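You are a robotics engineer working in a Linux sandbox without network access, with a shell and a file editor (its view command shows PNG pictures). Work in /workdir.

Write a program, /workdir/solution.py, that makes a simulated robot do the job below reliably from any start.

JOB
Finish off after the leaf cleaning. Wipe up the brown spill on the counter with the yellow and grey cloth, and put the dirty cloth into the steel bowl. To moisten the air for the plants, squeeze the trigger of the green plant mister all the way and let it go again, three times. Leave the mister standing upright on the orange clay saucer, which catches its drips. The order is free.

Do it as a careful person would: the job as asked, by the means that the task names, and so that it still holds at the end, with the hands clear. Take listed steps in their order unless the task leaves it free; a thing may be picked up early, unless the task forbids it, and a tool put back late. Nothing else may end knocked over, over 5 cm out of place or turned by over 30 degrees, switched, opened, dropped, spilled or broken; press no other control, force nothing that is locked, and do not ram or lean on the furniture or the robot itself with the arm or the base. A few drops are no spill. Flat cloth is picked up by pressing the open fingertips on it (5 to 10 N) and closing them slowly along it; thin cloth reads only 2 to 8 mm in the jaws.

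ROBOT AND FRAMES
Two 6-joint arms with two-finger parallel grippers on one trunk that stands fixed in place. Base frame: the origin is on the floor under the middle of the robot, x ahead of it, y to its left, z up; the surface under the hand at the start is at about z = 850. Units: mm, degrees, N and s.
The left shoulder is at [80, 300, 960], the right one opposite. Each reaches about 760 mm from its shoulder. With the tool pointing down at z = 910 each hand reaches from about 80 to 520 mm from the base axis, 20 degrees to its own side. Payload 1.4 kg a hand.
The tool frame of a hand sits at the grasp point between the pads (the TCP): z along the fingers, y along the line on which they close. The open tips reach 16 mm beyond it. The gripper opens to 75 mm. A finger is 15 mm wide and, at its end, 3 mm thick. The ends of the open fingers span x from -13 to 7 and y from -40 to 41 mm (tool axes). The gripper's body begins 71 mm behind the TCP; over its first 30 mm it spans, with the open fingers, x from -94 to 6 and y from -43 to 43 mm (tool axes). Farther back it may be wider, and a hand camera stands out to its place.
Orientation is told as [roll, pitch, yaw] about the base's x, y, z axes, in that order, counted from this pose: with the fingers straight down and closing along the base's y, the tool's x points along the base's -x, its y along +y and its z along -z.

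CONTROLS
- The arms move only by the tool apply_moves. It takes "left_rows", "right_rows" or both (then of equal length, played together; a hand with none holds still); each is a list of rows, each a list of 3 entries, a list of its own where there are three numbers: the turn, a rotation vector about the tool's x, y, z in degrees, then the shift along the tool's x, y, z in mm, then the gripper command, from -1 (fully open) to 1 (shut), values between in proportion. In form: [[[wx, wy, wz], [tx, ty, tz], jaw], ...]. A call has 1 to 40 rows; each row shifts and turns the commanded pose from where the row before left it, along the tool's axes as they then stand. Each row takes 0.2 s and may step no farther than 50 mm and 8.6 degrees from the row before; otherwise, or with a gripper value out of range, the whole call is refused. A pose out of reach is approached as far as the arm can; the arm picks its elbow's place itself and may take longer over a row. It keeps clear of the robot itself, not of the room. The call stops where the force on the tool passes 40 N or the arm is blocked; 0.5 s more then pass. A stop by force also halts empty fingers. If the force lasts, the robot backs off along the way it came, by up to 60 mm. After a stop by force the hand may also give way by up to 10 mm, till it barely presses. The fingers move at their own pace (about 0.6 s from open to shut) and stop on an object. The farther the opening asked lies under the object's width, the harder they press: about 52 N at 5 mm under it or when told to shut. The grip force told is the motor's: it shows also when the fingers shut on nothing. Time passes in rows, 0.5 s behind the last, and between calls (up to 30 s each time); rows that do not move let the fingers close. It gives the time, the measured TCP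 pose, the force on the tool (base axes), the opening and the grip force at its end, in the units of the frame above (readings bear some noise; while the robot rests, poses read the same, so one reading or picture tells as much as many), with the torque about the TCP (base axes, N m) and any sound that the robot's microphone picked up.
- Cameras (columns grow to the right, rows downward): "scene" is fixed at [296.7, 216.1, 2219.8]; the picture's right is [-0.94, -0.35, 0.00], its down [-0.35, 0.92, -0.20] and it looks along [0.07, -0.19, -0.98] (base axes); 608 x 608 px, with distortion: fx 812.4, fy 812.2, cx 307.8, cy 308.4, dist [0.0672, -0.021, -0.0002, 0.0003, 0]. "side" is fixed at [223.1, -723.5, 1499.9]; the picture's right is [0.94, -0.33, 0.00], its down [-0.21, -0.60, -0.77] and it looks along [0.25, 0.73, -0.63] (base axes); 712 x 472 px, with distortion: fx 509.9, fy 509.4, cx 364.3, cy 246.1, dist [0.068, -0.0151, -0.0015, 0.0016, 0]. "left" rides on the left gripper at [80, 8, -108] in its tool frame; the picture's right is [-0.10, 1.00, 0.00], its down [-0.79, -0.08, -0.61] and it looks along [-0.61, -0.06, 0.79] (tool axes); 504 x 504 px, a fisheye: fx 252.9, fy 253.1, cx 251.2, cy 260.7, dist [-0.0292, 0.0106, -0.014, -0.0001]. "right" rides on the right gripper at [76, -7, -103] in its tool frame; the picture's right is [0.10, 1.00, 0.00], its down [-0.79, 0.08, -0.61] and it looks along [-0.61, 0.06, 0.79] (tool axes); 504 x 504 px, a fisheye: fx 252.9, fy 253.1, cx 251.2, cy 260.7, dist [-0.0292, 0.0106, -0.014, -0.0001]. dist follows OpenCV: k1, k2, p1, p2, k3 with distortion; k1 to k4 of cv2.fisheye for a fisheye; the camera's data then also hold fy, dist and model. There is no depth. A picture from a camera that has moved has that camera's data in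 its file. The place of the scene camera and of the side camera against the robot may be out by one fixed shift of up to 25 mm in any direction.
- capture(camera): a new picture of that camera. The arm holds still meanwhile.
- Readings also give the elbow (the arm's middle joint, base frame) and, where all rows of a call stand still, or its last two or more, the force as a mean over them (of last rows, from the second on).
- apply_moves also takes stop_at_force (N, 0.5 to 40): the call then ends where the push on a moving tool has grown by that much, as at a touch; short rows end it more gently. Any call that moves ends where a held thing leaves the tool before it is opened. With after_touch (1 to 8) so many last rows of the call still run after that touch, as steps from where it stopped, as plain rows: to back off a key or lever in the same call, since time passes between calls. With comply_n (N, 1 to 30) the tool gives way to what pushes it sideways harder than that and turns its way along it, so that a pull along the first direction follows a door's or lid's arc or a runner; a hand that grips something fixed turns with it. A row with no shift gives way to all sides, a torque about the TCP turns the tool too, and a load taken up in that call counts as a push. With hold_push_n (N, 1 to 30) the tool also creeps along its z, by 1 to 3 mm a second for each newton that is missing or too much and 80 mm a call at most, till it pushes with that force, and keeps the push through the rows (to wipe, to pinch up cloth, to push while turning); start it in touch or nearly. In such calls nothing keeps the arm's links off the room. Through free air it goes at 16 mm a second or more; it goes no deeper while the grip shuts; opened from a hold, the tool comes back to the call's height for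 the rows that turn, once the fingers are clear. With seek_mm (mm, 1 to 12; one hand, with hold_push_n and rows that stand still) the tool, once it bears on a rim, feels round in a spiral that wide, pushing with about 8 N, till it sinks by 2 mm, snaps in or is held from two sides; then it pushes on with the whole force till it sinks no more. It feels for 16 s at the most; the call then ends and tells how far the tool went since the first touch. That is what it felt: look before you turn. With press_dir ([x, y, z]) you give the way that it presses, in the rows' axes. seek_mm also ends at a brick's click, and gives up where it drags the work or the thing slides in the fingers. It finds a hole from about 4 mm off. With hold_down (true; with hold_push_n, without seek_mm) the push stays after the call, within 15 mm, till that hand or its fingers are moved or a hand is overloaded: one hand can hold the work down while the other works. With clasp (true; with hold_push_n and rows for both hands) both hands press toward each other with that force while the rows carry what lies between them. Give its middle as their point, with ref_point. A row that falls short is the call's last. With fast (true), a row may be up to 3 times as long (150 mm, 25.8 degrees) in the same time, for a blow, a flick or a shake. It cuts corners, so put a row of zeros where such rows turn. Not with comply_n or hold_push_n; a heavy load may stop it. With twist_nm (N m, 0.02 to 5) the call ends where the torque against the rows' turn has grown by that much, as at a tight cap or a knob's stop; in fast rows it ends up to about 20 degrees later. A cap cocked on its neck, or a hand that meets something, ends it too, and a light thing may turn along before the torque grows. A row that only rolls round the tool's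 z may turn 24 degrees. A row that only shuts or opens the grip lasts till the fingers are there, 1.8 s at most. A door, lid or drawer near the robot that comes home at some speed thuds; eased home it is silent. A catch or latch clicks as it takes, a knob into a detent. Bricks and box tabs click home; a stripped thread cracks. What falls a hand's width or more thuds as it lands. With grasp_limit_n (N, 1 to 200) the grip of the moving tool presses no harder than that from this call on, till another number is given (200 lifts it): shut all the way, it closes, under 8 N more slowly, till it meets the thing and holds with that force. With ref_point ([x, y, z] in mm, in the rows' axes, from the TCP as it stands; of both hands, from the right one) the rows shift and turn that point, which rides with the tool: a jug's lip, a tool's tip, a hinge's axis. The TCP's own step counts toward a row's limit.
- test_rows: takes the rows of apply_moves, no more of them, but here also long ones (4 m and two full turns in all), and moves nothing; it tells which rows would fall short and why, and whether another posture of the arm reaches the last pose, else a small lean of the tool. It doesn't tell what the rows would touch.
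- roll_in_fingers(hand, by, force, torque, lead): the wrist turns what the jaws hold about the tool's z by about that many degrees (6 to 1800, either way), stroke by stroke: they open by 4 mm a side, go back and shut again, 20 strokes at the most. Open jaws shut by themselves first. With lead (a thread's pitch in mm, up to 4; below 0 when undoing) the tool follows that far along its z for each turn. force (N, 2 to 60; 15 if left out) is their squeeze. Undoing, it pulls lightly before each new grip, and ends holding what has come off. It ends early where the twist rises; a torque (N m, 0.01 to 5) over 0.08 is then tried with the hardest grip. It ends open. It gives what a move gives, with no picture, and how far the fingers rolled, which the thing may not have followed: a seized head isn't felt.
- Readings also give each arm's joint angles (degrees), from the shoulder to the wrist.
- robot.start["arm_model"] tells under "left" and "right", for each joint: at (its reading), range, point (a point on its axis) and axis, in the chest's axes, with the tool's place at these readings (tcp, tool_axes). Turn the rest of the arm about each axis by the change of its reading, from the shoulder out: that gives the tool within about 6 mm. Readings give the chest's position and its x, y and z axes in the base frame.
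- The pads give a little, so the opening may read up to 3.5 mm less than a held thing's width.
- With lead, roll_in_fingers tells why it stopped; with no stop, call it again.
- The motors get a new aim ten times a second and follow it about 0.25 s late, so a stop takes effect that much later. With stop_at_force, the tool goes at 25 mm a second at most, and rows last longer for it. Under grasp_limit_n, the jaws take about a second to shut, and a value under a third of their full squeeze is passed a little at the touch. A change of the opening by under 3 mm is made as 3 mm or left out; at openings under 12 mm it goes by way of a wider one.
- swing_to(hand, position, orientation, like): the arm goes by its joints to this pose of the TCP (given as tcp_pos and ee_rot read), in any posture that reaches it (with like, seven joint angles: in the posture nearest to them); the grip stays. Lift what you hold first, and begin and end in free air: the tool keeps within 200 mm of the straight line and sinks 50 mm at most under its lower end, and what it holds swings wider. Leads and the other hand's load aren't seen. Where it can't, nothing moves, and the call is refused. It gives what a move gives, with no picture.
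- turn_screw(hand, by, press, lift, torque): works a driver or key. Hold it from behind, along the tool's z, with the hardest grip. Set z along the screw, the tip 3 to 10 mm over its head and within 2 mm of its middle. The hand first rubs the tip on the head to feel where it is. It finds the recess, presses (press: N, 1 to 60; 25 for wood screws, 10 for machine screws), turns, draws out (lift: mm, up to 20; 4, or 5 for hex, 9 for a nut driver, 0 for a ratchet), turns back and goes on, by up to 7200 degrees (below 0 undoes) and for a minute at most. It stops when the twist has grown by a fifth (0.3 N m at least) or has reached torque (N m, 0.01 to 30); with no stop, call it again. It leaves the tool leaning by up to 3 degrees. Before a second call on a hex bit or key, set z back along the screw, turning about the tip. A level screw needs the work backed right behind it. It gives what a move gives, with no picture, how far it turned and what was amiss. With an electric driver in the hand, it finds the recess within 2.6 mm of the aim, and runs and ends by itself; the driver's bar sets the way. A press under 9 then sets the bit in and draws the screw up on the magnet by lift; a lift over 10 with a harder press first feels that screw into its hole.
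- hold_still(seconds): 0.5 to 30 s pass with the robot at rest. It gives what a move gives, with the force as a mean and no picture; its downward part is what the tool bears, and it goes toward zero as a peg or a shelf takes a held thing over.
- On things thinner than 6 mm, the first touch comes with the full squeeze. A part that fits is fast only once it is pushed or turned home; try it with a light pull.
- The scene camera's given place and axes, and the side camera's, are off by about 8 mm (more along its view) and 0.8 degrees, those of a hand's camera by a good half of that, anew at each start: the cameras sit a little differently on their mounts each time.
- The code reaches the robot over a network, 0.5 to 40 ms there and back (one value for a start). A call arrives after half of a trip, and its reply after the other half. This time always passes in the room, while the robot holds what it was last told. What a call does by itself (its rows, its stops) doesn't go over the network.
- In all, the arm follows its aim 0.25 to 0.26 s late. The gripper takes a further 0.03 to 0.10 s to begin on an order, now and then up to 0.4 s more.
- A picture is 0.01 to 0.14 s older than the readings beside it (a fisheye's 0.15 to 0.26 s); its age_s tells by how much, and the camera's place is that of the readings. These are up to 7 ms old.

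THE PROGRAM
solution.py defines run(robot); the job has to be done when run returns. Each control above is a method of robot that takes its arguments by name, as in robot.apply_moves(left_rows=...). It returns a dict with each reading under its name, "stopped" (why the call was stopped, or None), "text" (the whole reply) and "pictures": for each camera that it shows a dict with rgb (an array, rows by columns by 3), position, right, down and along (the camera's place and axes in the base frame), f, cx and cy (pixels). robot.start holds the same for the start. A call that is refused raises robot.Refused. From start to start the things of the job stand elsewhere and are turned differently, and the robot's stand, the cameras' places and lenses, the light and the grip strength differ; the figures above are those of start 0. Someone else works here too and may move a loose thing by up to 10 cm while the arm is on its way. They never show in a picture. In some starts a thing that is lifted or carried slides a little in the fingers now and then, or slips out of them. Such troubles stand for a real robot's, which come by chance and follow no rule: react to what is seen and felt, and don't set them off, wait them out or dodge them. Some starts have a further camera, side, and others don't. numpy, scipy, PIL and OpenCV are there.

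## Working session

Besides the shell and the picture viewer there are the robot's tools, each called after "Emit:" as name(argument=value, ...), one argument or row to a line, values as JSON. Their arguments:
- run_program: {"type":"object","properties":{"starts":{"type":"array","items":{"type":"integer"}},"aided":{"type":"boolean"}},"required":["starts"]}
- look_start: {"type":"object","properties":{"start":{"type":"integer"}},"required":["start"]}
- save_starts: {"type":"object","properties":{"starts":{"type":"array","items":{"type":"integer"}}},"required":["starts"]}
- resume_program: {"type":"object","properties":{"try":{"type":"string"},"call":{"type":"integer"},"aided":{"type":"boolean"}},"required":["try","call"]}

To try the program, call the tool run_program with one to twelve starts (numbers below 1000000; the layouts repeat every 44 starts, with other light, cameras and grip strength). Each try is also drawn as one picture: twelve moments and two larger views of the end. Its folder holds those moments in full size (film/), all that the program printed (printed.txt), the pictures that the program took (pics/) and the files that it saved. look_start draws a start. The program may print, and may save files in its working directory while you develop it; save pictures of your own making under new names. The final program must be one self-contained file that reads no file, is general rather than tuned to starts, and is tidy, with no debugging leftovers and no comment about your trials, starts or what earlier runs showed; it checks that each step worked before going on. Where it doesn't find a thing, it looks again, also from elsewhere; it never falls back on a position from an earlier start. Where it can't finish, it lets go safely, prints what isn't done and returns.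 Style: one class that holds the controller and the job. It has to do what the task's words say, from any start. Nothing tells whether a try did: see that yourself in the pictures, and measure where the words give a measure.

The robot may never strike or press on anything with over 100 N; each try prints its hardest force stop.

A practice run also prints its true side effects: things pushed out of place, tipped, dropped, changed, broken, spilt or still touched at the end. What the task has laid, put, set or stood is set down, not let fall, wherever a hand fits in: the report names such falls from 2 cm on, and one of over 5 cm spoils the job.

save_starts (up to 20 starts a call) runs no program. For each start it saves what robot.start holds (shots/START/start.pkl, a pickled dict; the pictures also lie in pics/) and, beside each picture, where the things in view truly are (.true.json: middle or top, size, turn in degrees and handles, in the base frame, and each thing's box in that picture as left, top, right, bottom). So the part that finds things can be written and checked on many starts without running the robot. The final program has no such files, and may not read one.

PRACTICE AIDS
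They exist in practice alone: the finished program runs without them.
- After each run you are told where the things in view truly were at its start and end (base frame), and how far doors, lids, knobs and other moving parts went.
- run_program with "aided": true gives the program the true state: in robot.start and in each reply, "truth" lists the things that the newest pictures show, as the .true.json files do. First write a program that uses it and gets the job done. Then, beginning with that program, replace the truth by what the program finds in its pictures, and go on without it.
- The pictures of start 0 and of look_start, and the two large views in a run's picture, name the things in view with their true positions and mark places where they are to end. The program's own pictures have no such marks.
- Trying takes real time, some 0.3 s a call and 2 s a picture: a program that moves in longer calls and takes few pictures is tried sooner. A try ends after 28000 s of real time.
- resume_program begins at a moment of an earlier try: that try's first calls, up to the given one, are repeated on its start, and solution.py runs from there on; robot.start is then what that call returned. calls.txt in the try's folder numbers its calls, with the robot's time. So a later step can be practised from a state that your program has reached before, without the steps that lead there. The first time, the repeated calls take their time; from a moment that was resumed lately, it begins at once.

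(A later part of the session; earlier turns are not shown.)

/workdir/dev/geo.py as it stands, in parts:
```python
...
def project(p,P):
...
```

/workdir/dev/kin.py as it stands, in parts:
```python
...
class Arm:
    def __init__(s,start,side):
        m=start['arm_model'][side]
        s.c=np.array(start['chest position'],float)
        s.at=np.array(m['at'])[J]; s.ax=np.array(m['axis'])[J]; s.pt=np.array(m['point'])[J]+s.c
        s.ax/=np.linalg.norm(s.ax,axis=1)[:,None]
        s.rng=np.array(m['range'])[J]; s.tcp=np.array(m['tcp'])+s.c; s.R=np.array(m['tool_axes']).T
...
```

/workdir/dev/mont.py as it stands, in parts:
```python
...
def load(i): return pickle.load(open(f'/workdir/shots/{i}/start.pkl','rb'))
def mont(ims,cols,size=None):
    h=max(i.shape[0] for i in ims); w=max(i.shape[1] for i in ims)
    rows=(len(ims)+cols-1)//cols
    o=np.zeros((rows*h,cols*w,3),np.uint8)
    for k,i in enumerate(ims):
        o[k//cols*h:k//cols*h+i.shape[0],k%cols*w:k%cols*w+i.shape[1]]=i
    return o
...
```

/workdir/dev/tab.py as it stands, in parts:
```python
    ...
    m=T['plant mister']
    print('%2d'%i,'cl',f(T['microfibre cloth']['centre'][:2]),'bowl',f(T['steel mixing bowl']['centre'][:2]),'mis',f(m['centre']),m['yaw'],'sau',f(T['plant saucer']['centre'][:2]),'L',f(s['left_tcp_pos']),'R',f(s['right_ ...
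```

View /workdir/dev/m.png

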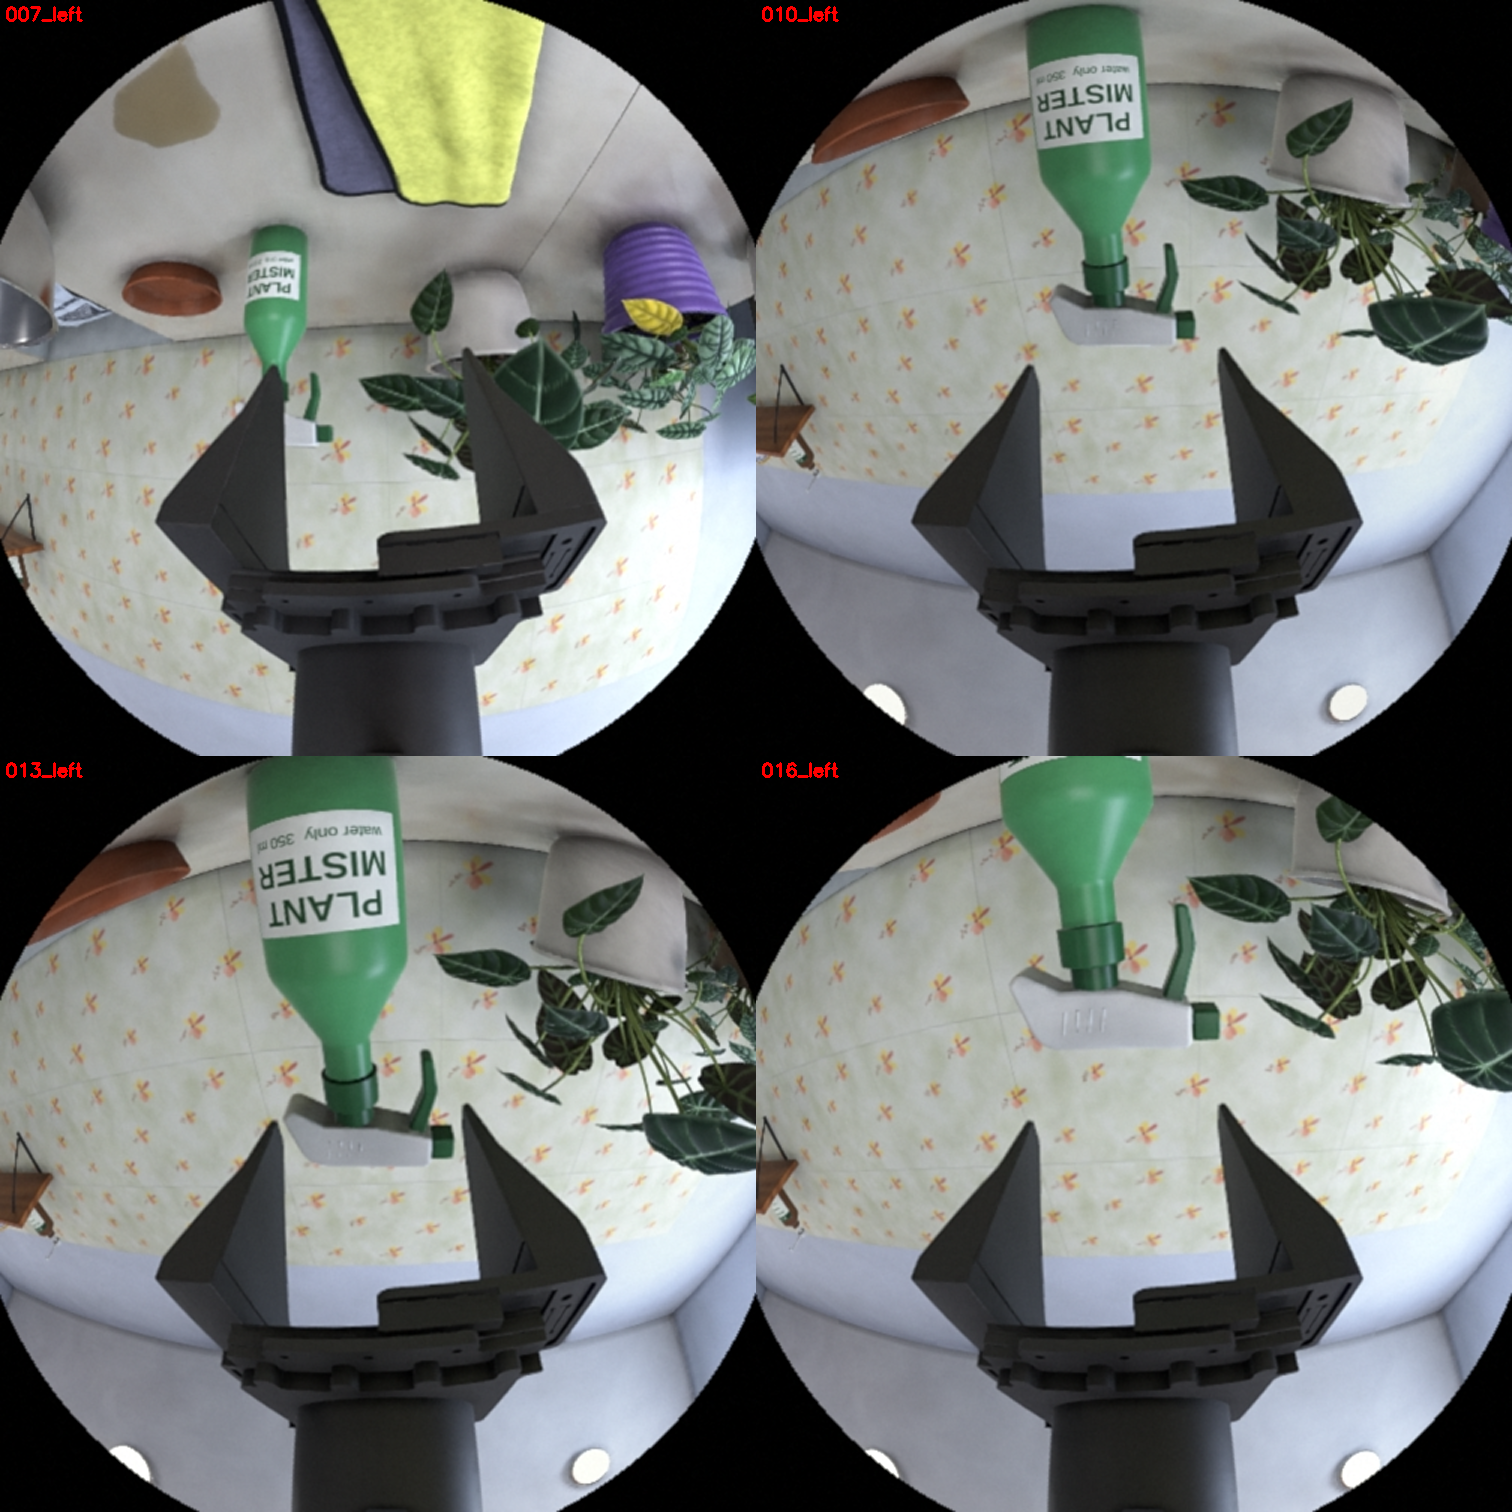

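```bash
cd /workdir; python3 - <<'E'
import pickle,cv2,numpy as np,sys
sys.path.insert(0,'dev'); from geo import *; from mont import mont
L=pickle.load(open('runs/004_start0/log.pkl','rb'))
ims=[]
for tag,r,cmd in L:
    if 'pictures' in r and r['pictures']:
        c=list(r['pictures'])[0]
        if c=='side': ims.append(cv2.resize(r['pictures'][c]['rgb'][30:250,200:500,::-1],None,fx=2.7,fy=2.7,interpolation=cv2.INTER_CUBIC))
        if c=='scene': ims.append(cv2.resize(r['pictures'][c]['rgb'][250:470,30:330,::-1],None,fx=2.7,fy=2.7,interpolation=cv2.INTER_CUBIC))
print(L[5][1].keys())
for t in L[12][1]['truth']:
    if 'mister' in t['name']: print(t)
for t in L[11][1]['truth']:
    if 'mister' in t['name']: print(t)
print([t['name'] for t in L[7][1]['truth']])
cv2.imwrite('dev/m.png',mont(ims[:4],2))
E
```

```text
dict_keys(['stopped', 'text', 'taken', 'truth', 'pictures'])
{'name': 'trigger of the mister', 'centre': [660.0, 129.0, 1030.0], 'handles': [[660.0, 136.0, 1025.0]], 'moves': 'turns', 'axis': [-1.0, 0.0, 0.0], 'pivot': [660.0, 125.0, 1049.0], 'now': -0.0, 'shut_open': [0.0, 20.0]}
{'name': 'plant mister', 'centre': [660.0, 90.0, 931.0], 'size': [66.0, 66.0, 162.0], 'yaw': -90.0, 'tilt': 0, 'foot_top_z': [850.0, 1012.0]}
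{'name': 'spray head of the mister', 'centre': [660.0, 99.0, 966.0], 'size': [98.0, 30.0, 217.0], 'yaw': -90.0, 'tilt': 0, 'foot_top_z': [858.0, 1075.0]}
{'name': 'trigger of the mister', 'centre': [660.0, 129.0, 1030.0], 'handles': [[660.0, 136.0, 1025.0]], 'moves': 'turns', 'axis': [-1.0, 0.0, 0.0], 'pivot': [660.0, 125.0, 1049.0], 'now': -0.0, 'shut_open': [0.0, 20.0]}
{'name': 'plant mister', 'centre': [660.0, 90.0, 931.0], 'size': [66.0, 66.0, 162.0], 'yaw': -90.0, 'tilt': 0, 'foot_top_z': [850.0, 1012.0]}
{'name': 'spray head of the mister', 'centre': [660.0, 99.0, 966.0], 'size': [98.0, 30.0, 217.0], 'yaw': -90.0, 'tilt': 0, 'foot_top_z': [858.0, 1075.0]}
['microfibre cloth', 'steel mixing bowl', 'trigger of the mister', 'plant mister', 'plant saucer', 'spray head of the mister', 'long leaf of the back plant', 'low leaf at the front right of the back plant', 'mid-height leaf at the front right of the back pla', 'stalk of the low leaf at the front right of the ba', 'stalk of the long leaf of the back plant', 'smaller high leaf at the right of the back plant', 'stalk of the mid-height leaf at the front right of', 'low leaf at the front of the back plant', 'larger high leaf at the right of the back plant', 'stalk of the low leaf at the front of the back pla']
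```

View /workdir/dev/m.png

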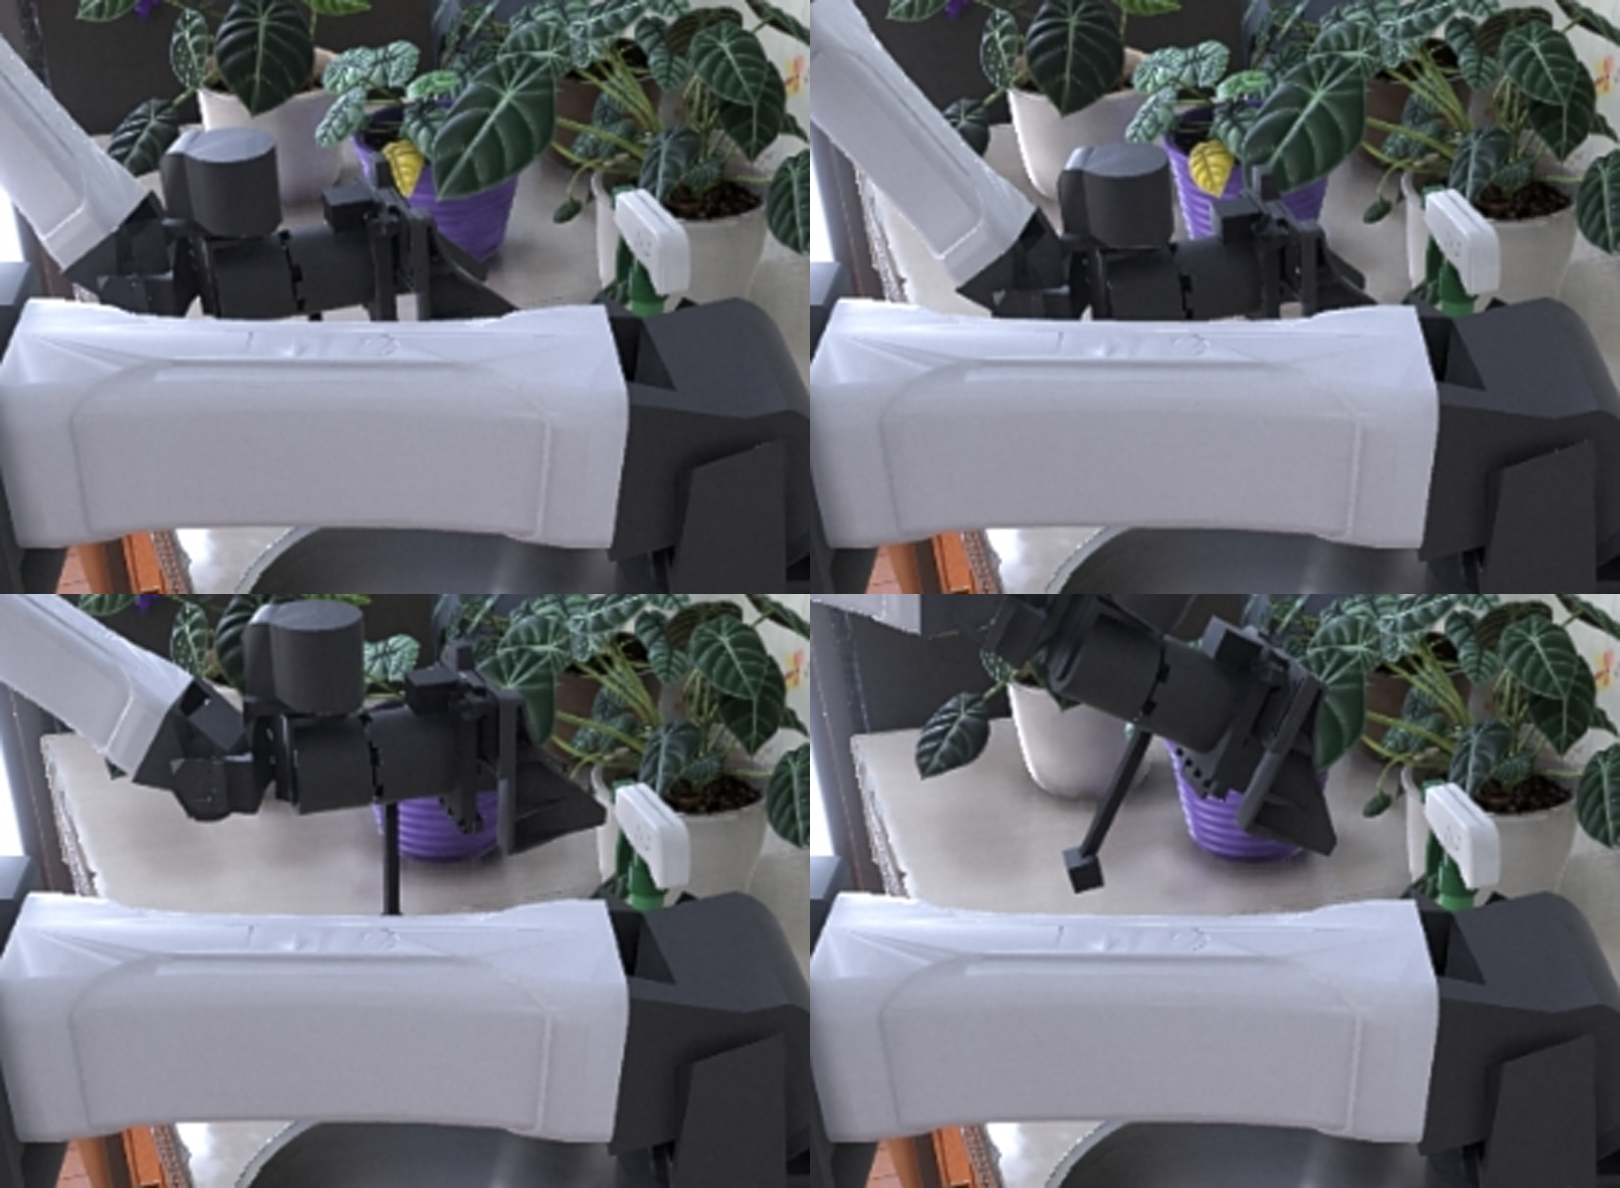

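```bash
cd /workdir; python3 - <<'E'
import pickle,cv2,numpy as np,sys
sys.path.insert(0,'dev'); from geo import *; from mont import mont
L=pickle.load(open('runs/004_start0/log.pkl','rb'))
ims=[]
S=4
for tag,r,cmd in L:
    if 'pictures' in r and 'left' in r['pictures']:
        p=r['pictures']['left']; print(p['position'],p['along'],p['age_s'])
        yy,zz=np.meshgrid(np.arange(170,30,-1/S),np.arange(1100,830,-1/S))
        u=project(p,np.c_[np.full(yy.size,660),yy.ravel(),zz.ravel()]).reshape(*yy.shape,2).astype(np.float32)
        im=cv2.remap(p['rgb'][:,:,::-1],u[...,0],u[...,1],cv2.INTER_CUBIC)
        for z in range(850,1100,25):
            cv2.line(im,(0,(1100-z)*S),(30,(1100-z)*S),(0,0,255)); cv2.putText(im,str(z),(32,(1100-z)*S+4),0,.4,(0,0,255))
        cv2.line(im,((170-90)*S,0),((170-90)*S,2000),(0,0,255))
        ims.append(im)
cv2.imwrite('dev/m.png',mont(ims[1:4],3))
E
```

```text
[ 316.1  208.9 1071.6] [ 0.9882 -0.0626 -0.1401] 0.195
[433.7 112.  937.5] [ 0.7857 -0.0546  0.6161] 0.188
[488.  110.5 921.6] [ 0.7839 -0.0546  0.6184] 0.17
[ 488.   111.6 1005.8] [ 0.7966 -0.0616  0.6012] 0.196
[ 405.1  113.3 1060.9] [ 0.9877 -0.0607  0.1445] 0.188
```

View /workdir/dev/m.png

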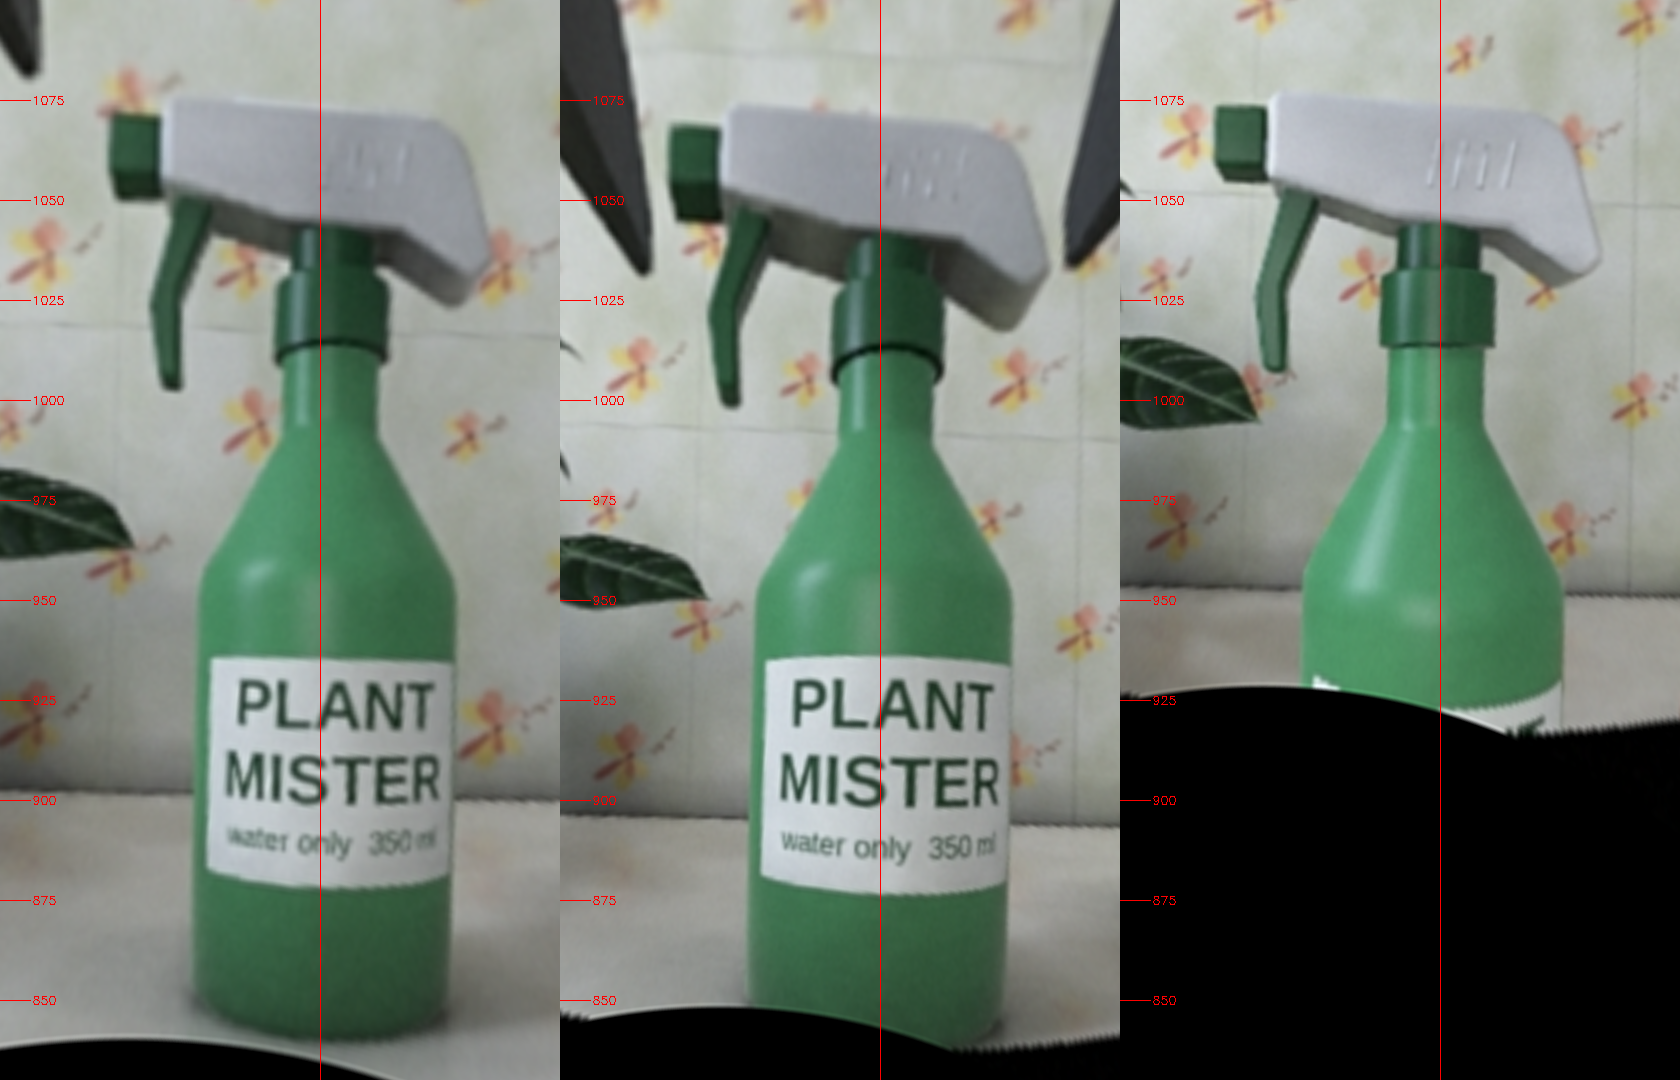

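```bash
cd /workdir; cat > dev/lib1.py <<'E'
import numpy as np, pickle, time
from scipy.spatial.transform import Rotation as Rot
np.set_printoptions(precision=1,suppress=True,linewidth=200)
R0=np.diag([-1.,1,-1])
L,R_='left','right'
def rpy(r,p,y): return Rot.from_euler('xyz',[r,p,y],degrees=True).as_matrix()@R0
def rv(R): return np.degrees(Rot.from_matrix(R).as_rotvec())
def jawof(mm): return float(np.clip(1-2*mm/75,-1,1))
class C:
    def __init__(s,robot):
        s.r=robot; s.last=dict(robot.start); s.jaw={}; s.log=[]; s.T={}
        for h in ('left','right'):
            s.jaw[h]=1 if s.last[h+'_gripper_force']>5 else jawof(s.last[h+'_opening'])
        s.tr(robot.start)
    def tr(s,r):
        for t in r.get('truth',[]): s.T[t['name']]=t
    def pose(s,h): return np.array(s.last[h+'_tcp_pos'],float),rpy(*s.last[h+'_ee_rot'])
    def rows(s,h,way,step=30,turn=6):
        p0,Ra=s.pose(h); out=[]
        for p,R in way:
            p=np.array(p,float); R=Ra if R is None else R
            w=rv(Ra.T@R); n=int(max(1,np.ceil(np.linalg.norm(p-p0)/step),np.ceil(np.linalg.norm(w)/turn)))
            for k in range(n):
                Rk=Ra@Rot.from_rotvec(np.radians(w)*k/n).as_matrix()
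                out.append([(w/n).tolist(),(Rk.T@(p-p0)/n).tolist(),s.jaw[h]])
            p0,Ra=p,R
        return out
    def note(s,r,h=None,tag=''):
        s.last.update(r); s.log.append((tag,dict(r))); s.tr(r)
        if h:
            p,R=s.pose(h)
            extra=[l for l in r['text'].split('\n') if not l.startswith(('left_','right_','time_s','chest','left joints allow','right joints allow'))]
            print(len(s.log),tag,h[0],'t',r['time_s'],'p',p,'rot',r[h+'_ee_rot'],'F',r[h+'_wrist_force'],'op',r[h+'_opening'],r[h+'_gripper_force'],extra or '')
        return r
    def play(s,h,rows,tag='',**kw):
        for i in range(0,len(rows),40):
            r=s.note(s.r.apply_moves(**{h+'_rows':rows[i:i+40]},**kw),h,tag)
            if r['stopped']: break
        return r
    def go(s,h,p,R=None,jaw=None,step=30,turn=6,tail=0,tag='',**kw):
        if jaw is not None: s.jaw[h]=jaw
        return s.play(h,s.rows(h,[(p,R)],step,turn)+s.still(h,tail),tag,**kw)
    def rel(s,h,d,**kw): return s.go(h,s.pose(h)[0]+d,**kw)
    def still(s,h,n): return [[[0,0,0],[0,0,0],s.jaw[h]]]*n
    def grip(s,h,jaw,n=1,tag='grip',**kw):
        j0=s.jaw[h]; s.jaw[h]=jaw
        return s.play(h,[[[0,0,0],[0,0,0],float(j)] for j in np.linspace(j0,jaw,n+1)[1:]],tag,**kw)
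    def cap(s,c,tag=''):
        r=s.r.capture(camera=c); s.log.append((tag or 'cap',r)); s.last.update(r); s.tr(r); return r['pictures'][c]
    def save(s): pickle.dump(s.log,open('log.pkl','wb'))
E
cat > dev/e.py <<'E'
def run(robot):
    c=C(robot)
    try:
        c.go(R_,[300,-380,1080],rpy(0,-40,0))
        c.go(R_,[450,-150,1080],rpy(0,-40,20))
        c.go(R_,[450,-90,980],rpy(0,0,40))
        c.go(L,[330,50,1000],rpy(0,-45,-50))
        c.cap(L); c.cap(R_)
        c.go(L,[365,10,1000],rpy(0,-45,-50))
        c.cap(L); c.cap('scene')
        c.go(L,[330,100,1000],rpy(0,-45,-40))
        c.go(R_,[450,-150,1080],rpy(0,-40,20))
        c.go(R_,[300,-380,1080],rpy(0,-40,0))
        cl=np.array(c.T['microfibre cloth']['centre'])
        c.go(L,[cl[0],cl[1],930],rpy(0,-10,0))
        c.cap(L)
        c.go(L,[cl[0],cl[1],890],rpy(0,-10,0),tail=2)
        c.go(L,[cl[0],cl[1],850],step=4,stop_at_force=6,tag='touch')
        c.play(L,c.still(L,5),hold_push_n=7,tag='push')
        c.cap(L)
        c.grip(L,1,12,hold_push_n=7)
        c.cap(L); c.cap('side')
        c.rel(L,[0,0,60]); c.cap(L); c.cap('side')
        c.go(L,[cl[0],cl[1],1100],rpy(0,-50,0)); c.cap(L); c.cap('side'); c.cap('scene')
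        print(c.T['microfibre cloth'])
    finally: c.save()
E
cat dev/lib1.py dev/e.py > solution.py
```

```text
(no output)
```

Emit:
run_program(
  starts=[15],
  aided=true,
)

```text
start 15: the program ran to its end; ended at 37 s after 28 calls; force stops 0; side effects: cloth is still touched; cloth was laid on the spill, not wiped over it; picture: runs/005_start15/film.png
truly, at the start (base frame, mm): microfibre cloth middle [457.0, 90.0, 856.0], its own corners [[582.0, 12.0, 853.0], [598.0, 79.0, 858.0], [346.0, 29.0, 859.0], [323.0, 17.0, 854.0]], 57% lying open; steel mixing bowl middle [462.0, -311.0, 912.0], turned 86.0 degrees; trigger of the mister middle [660.0, -21.0, 1030.0], turned to -0.0 degrees (shut 0.0, open 20.0); plant mister middle [660.0, -60.0, 931.0], turned -90.0 degrees; plant saucer middle [819.0, -245.0, 864.0], turned 41.0 degrees; low leaf at the front right of the left plant middle [380.0, 509.0, 952.0], turned to 0.5 degrees (shut 0.0, open 55.0); mid-height leaf at the front of the middle plant middle [543.0, 351.0, 1011.0], turned to 0.0 degrees (shut 0.0, open 55.0); dark leaf of the left plant middle [501.0, 463.0, 1040.0], turned to 0.8 degrees (shut 0.0, open 55.0); mid-height leaf at the front right of the left pla middle [439.0, 531.0, 1027.0], turned to 0.0 degrees (shut 0.0, open 55.0); largest low leaf at the front of the middle plant middle [560.0, 386.0, 988.0], turned to 0.0 degrees (shut 0.0, open 55.0); wilted leaf middle [608.0, 320.0, 975.0], turned -90.0 degrees; smaller high leaf at the front of the left plant middle [386.0, 583.0, 1077.0], turned to 0.1 degrees (shut 0.0, open 55.0); second largest low leaf at the front of the middle middle [578.0, 413.0, 982.0], turned to -0.0 degrees (shut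 0.0, open 55.0); stalk of the mid-height leaf at the front of the m middle [595.0, 379.0, 1003.0], turned to 0.1 degrees (shut 0.0, open -45.0); stalk of the largest low leaf at the front of the  middle [602.0, 388.0, 979.0], turned to 0.0 degrees (shut 0.0, open -45.0); stalk of the low leaf at the front right of the le middle [472.0, 564.0, 985.0], turned to 0.2 degrees (shut 0.0, open -45.0)
truly, at the end (base frame, mm): microfibre cloth middle [467.0, 88.0, 1044.0], its own corners [[502.0, 25.0, 1002.0], [531.0, 68.0, 1031.0], [416.0, 48.0, 986.0], [428.0, 53.0, 948.0]], 20% lying open; steel mixing bowl middle [462.0, -311.0, 912.0], turned 86.0 degrees; trigger of the mister middle [660.0, -21.0, 1030.0], turned to -0.0 degrees (shut 0.0, open 20.0); plant mister middle [660.0, -60.0, 931.0], turned -90.0 degrees; plant saucer middle [819.0, -245.0, 864.0], turned 41.0 degrees; long leaf of the back plant middle [630.0, 180.0, 1054.0], turned to 0.4 degrees (shut 0.0, open 55.0); spray head of the mister middle [660.0, -51.0, 966.0], turned -90.0 degrees; mid-height leaf at the front of the middle plant middle [543.0, 351.0, 1011.0], turned to 0.0 degrees (shut 0.0, open 55.0); larger mid-height leaf at the front left of the ba middle [672.0, 270.0, 1028.0], turned to 0.1 degrees (shut 0.0, open 55.0); stalk of the long leaf of the back plant middle [722.0, 187.0, 1033.0], turned to 0.1 degrees (shut 0.0, open -45.0); wilted leaf middle [608.0, 320.0, 975.0], turned -90.0 degrees; mid-height leaf at the front right of the middle p middle [624.0, 310.0, 1004.0], turned to 0.3 degrees (shut 0.0, open 55.0); mid-height leaf at the front right of the back pla middle [762.0, 121.0, 1027.0], turned to 0.1 degrees (shut 0.0, open 55.0); low leaf at the front right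 of the back plant middle [720.0, 108.0, 923.0], turned to 0.0 degrees (shut 0.0, open 55.0); smaller high leaf at the front of the back plant middle [744.0, 212.0, 1122.0], turned to 0.3 degrees (shut 0.0, open 55.0); larger high leaf at the front left of the back pla middle [707.0, 283.0, 1074.0], turned to 0.0 degrees (shut 0.0, open 55.0)
truly, parts that move: trigger of the mister turns from 0 (shut) to 20 (open) degrees: -0 at the start, -0 to -0 on the way, -0 at the end; low leaf at the front right of the left plant turns from 0 (shut) to 55 (open) degrees: 0.5 at the start, 0.5 to 0.5 on the way, 0.5 at the end; mid-height leaf at the front of the middle plant turns from 0 (shut) to 55 (open) degrees: 0 at the start, 0 to 0 on the way, 0 at the end; dark leaf of the left plant turns from 0 (shut) to 55 (open) degrees: 0.8 at the start, 0.8 to 0.8 on the way, 0.8 at the end; mid-height leaf at the front right of the left pla turns from 0 (shut) to 55 (open) degrees: 0 at the start, 0 to 0 on the way, 0 at the end; largest low leaf at the front of the middle plant turns from 0 (shut) to 55 (open) degrees: 0 at the start, 0 to 0 on the way, 0 at the end; smaller high leaf at the front of the left plant turns from 0 (shut) to 55 (open) degrees: 0.1 at the start, 0.1 to 0.1 on the way, 0.1 at the end; second largest low leaf at the front of the middle turns from 0 (shut) to 55 (open) degrees: -0 at the start, -0 to -0 on the way, -0 at the end
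1  r t 2.0 p [ 298.9 -380.5 1080.8] rot [-0.2, -39.7, -0.2] F [0.8, -2.2, 3.1] op 75.1 0.1 
2  r t 4.5 p [ 448.1 -150.8 1082.7] rot [0.1, -40.6, 20.2] F [-6.8, -2.8, -5.5] op 75.1 0.0 
3  r t 6.4 p [ 449.7 -105.4 1004.5] rot [-1.4, -11.0, 35.0] F [-6.0, -3.5, -4.0] op 75.1 0.1 ['right hand out of reach, approached as far as the arm can: row 7 (row 7: joint 4 at its end (1 is at the shoulder); short by 14.0 mm and 6.0 degrees)']
4  l t 9.3 p [ 329.7   50.5 1006.1] rot [-0.2, -45.4, -49.4] F [2.5, -0.7, 3.6] op 75.1 0.1 
7  l t 10.5 p [363.1  11.2 993.1] rot [-0.2, -44.5, -50.3] F [-4.6, 4.0, -3.6] op 75.1 0.0 
10  l t 11.9 p [ 334.3   94.6 1002.5] rot [0.1, -45.6, -40.6] F [2.7, -3.3, 2.5] op 75.1 0.0 
11  r t 13.7 p [ 450.3 -147.2 1075.2] rot [-0.5, -38.6, 21.3] F [3.4, 1.3, 1.9] op 75.1 0.0 
12  r t 16.2 p [ 300.7 -381.  1080.5] rot [0.4, -41.0, -0.9] F [2.8, 0.0, 3.3] op 75.1 0.1 
13  l t 18.5 p [452.6  92.9 932. ] rot [0.0, -10.1, -0.3] F [-11.6, 5.6, -3.5] op 75.1 0.1 
15  l t 19.9 p [458.5  89.7 892.2] rot [-0.1, -10.3, 0.3] F [-0.3, 0.4, 2.4] op 75.1 0.2 
16 touch l t 22.1 p [457.2  90.1 873.6] rot [0.0, -10.1, 0.2] F [-2.1, 2.4, 0.2] op 75.1 0.0 ["stopped in row 8 (left hand): the force on the tool changed by as much as was asked; the commanded pose now lies on the row's line, as far along as the tool got"]
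17 push l t 23.6 p [458.8  90.2 872.6] rot [0.0, -10.0, 0.4] F [-1.2, 0.5, 5.1] op 75.1 0.1 
19 grip l t 34.4 p [469.2  85.7 871.1] rot [-1.6, -12.4, 0.8] F [-0.7, 0.4, 9.1] op 8.9 29.5 
22  l t 35.3 p [464.1  89.4 903. ] rot [-0.1, -9.6, 0.5] F [-7.7, 4.1, -3.1] op 8.6 28.3 
25  l t 37.4 p [ 457.4   88.  1092. ] rot [0.7, -48.7, -0.3] F [5.2, -3.1, 3.3] op 8.6 28.0 
{'name': 'microfibre cloth', 'centre': [467.0, 88.0, 1044.0], 'corners': [[547.0, 123.0, 1041.0], [502.0, 151.0, 1057.0], [382.0, 80.0, 971.0], [499.0, 13.0, 1019.0]], 'top_z': 1119.0, 'own_corners': [[502.0, 25.0, 1002.0], [530.0, 68.0, 1031.0], [415.0, 48.0, 986.0], [428.0, 53.0, 948.0]], 'lies_open': 0.2}
```

```bash
cd /workdir; python3 - <<'E'
import cv2,glob,sys
sys.path.insert(0,'dev'); from mont import mont
fs=sorted(glob.glob('runs/005*/pics/*.png')); print([f.split('/')[-1] for f in fs])
sel=[f for f in fs if not '/000' in f and 'right' not in f]
ims=[]
for f in sel:
    im=cv2.imread(f); s=440/im.shape[0]; im=cv2.resize(im,None,fx=s,fy=s,interpolation=cv2.INTER_AREA); x=(im.shape[1]-440)//2; im=im[:,x:x+440].copy()
    cv2.putText(im,f.split('/')[-1][:-4],(5,20),0,0.6,(0,0,255),2); ims.append(im)
cv2.imwrite('dev/m.png',mont(ims,4))
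E
```

```text
['000_left.png', '000_right.png', '000_scene.png', '000_side.png', '006_left.png', '007_right.png', '009_left.png', '010_scene.png', '016_left.png', '021_left.png', '024_left.png', '025_side.png', '027_left.png', '028_side.png', '030_left.png', '031_side.png', '032_scene.png']
```

View /workdir/dev/m.png

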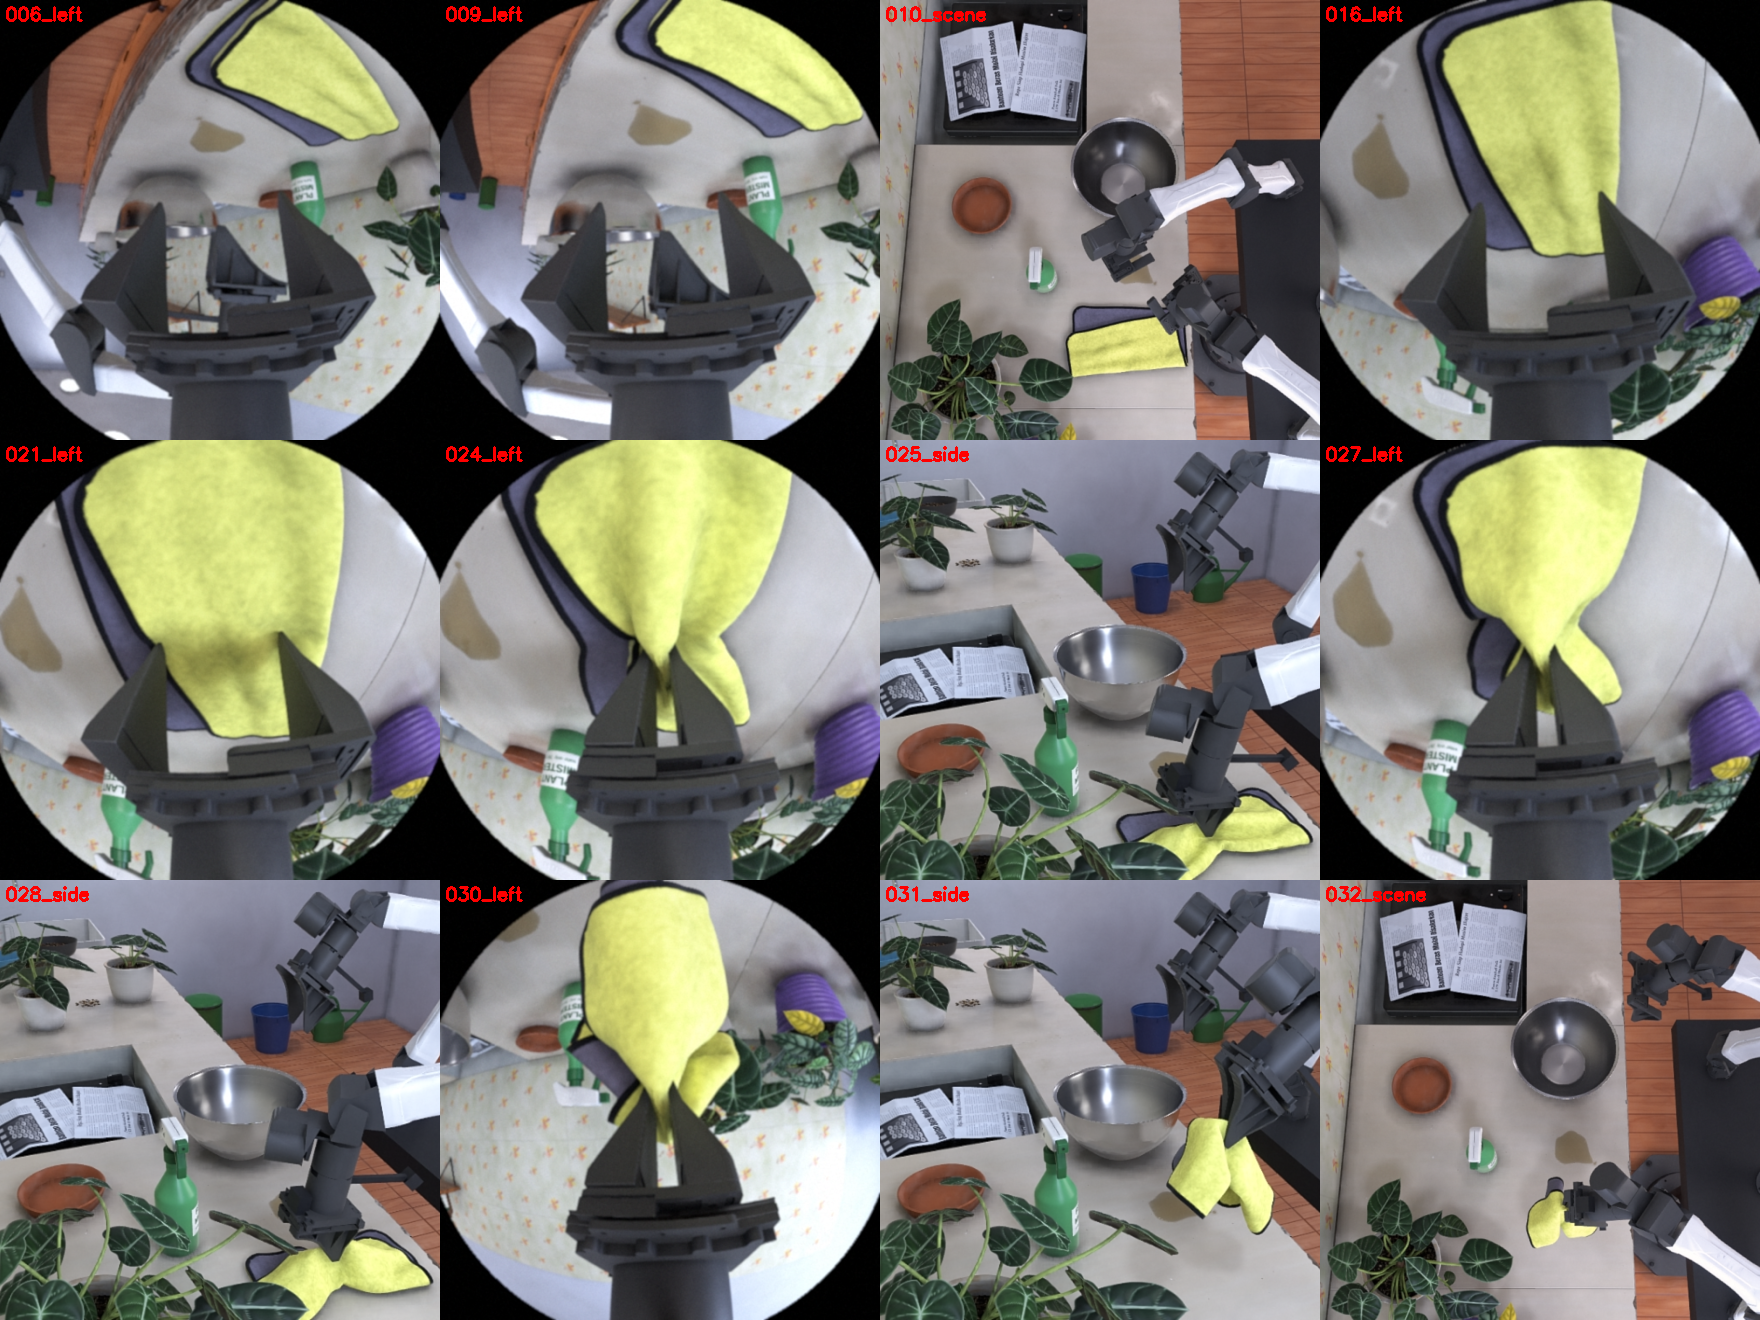

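```bash
cd /workdir; python3 - <<'E'
import pickle,cv2,numpy as np,sys
sys.path.insert(0,'dev'); from geo import *; from mont import mont; from kin import rpy
L=pickle.load(open('runs/005_start15/log.pkl','rb'))
ims=[];S=5
st={}
for tag,r in L[:9]:
    st.update(r)
    if 'pictures' in r and 'left' in r['pictures']:
        p=r['pictures']['left']; P=np.array(st['right_tcp_pos']); R=rpy(*st['right_ee_rot'])
        xx,zz=np.meshgrid(np.arange(-110,40,1/S),np.arange(-100,50,1/S))
        W=np.c_[xx.ravel(),np.full(xx.size,38),zz.ravel()]@R.T+P
        u=project(p,W).reshape(*xx.shape,2).astype(np.float32)
        im=cv2.remap(p['rgb'][:,:,::-1],u[...,0],u[...,1],cv2.INTER_CUBIC)
        im=(255*(im/255.)**.6).astype(np.uint8)
        for z in range(-100,50,10): cv2.line(im,(0,(z+100)*S),(15,(z+100)*S),(0,0,255)); cv2.putText(im,str(z),(16,(z+100)*S+4),0,.4,(0,0,255))
        for x in range(-100,40,10): cv2.line(im,((x+110)*S,735),((x+110)*S,750),(0,0,255)); cv2.putText(im,str(x),((x+110)*S-10,730),0,.4,(0,0,255))
        ims.append(im)
cv2.imwrite('dev/m.png',mont(ims,2))
E
```

```text
(no output)
```

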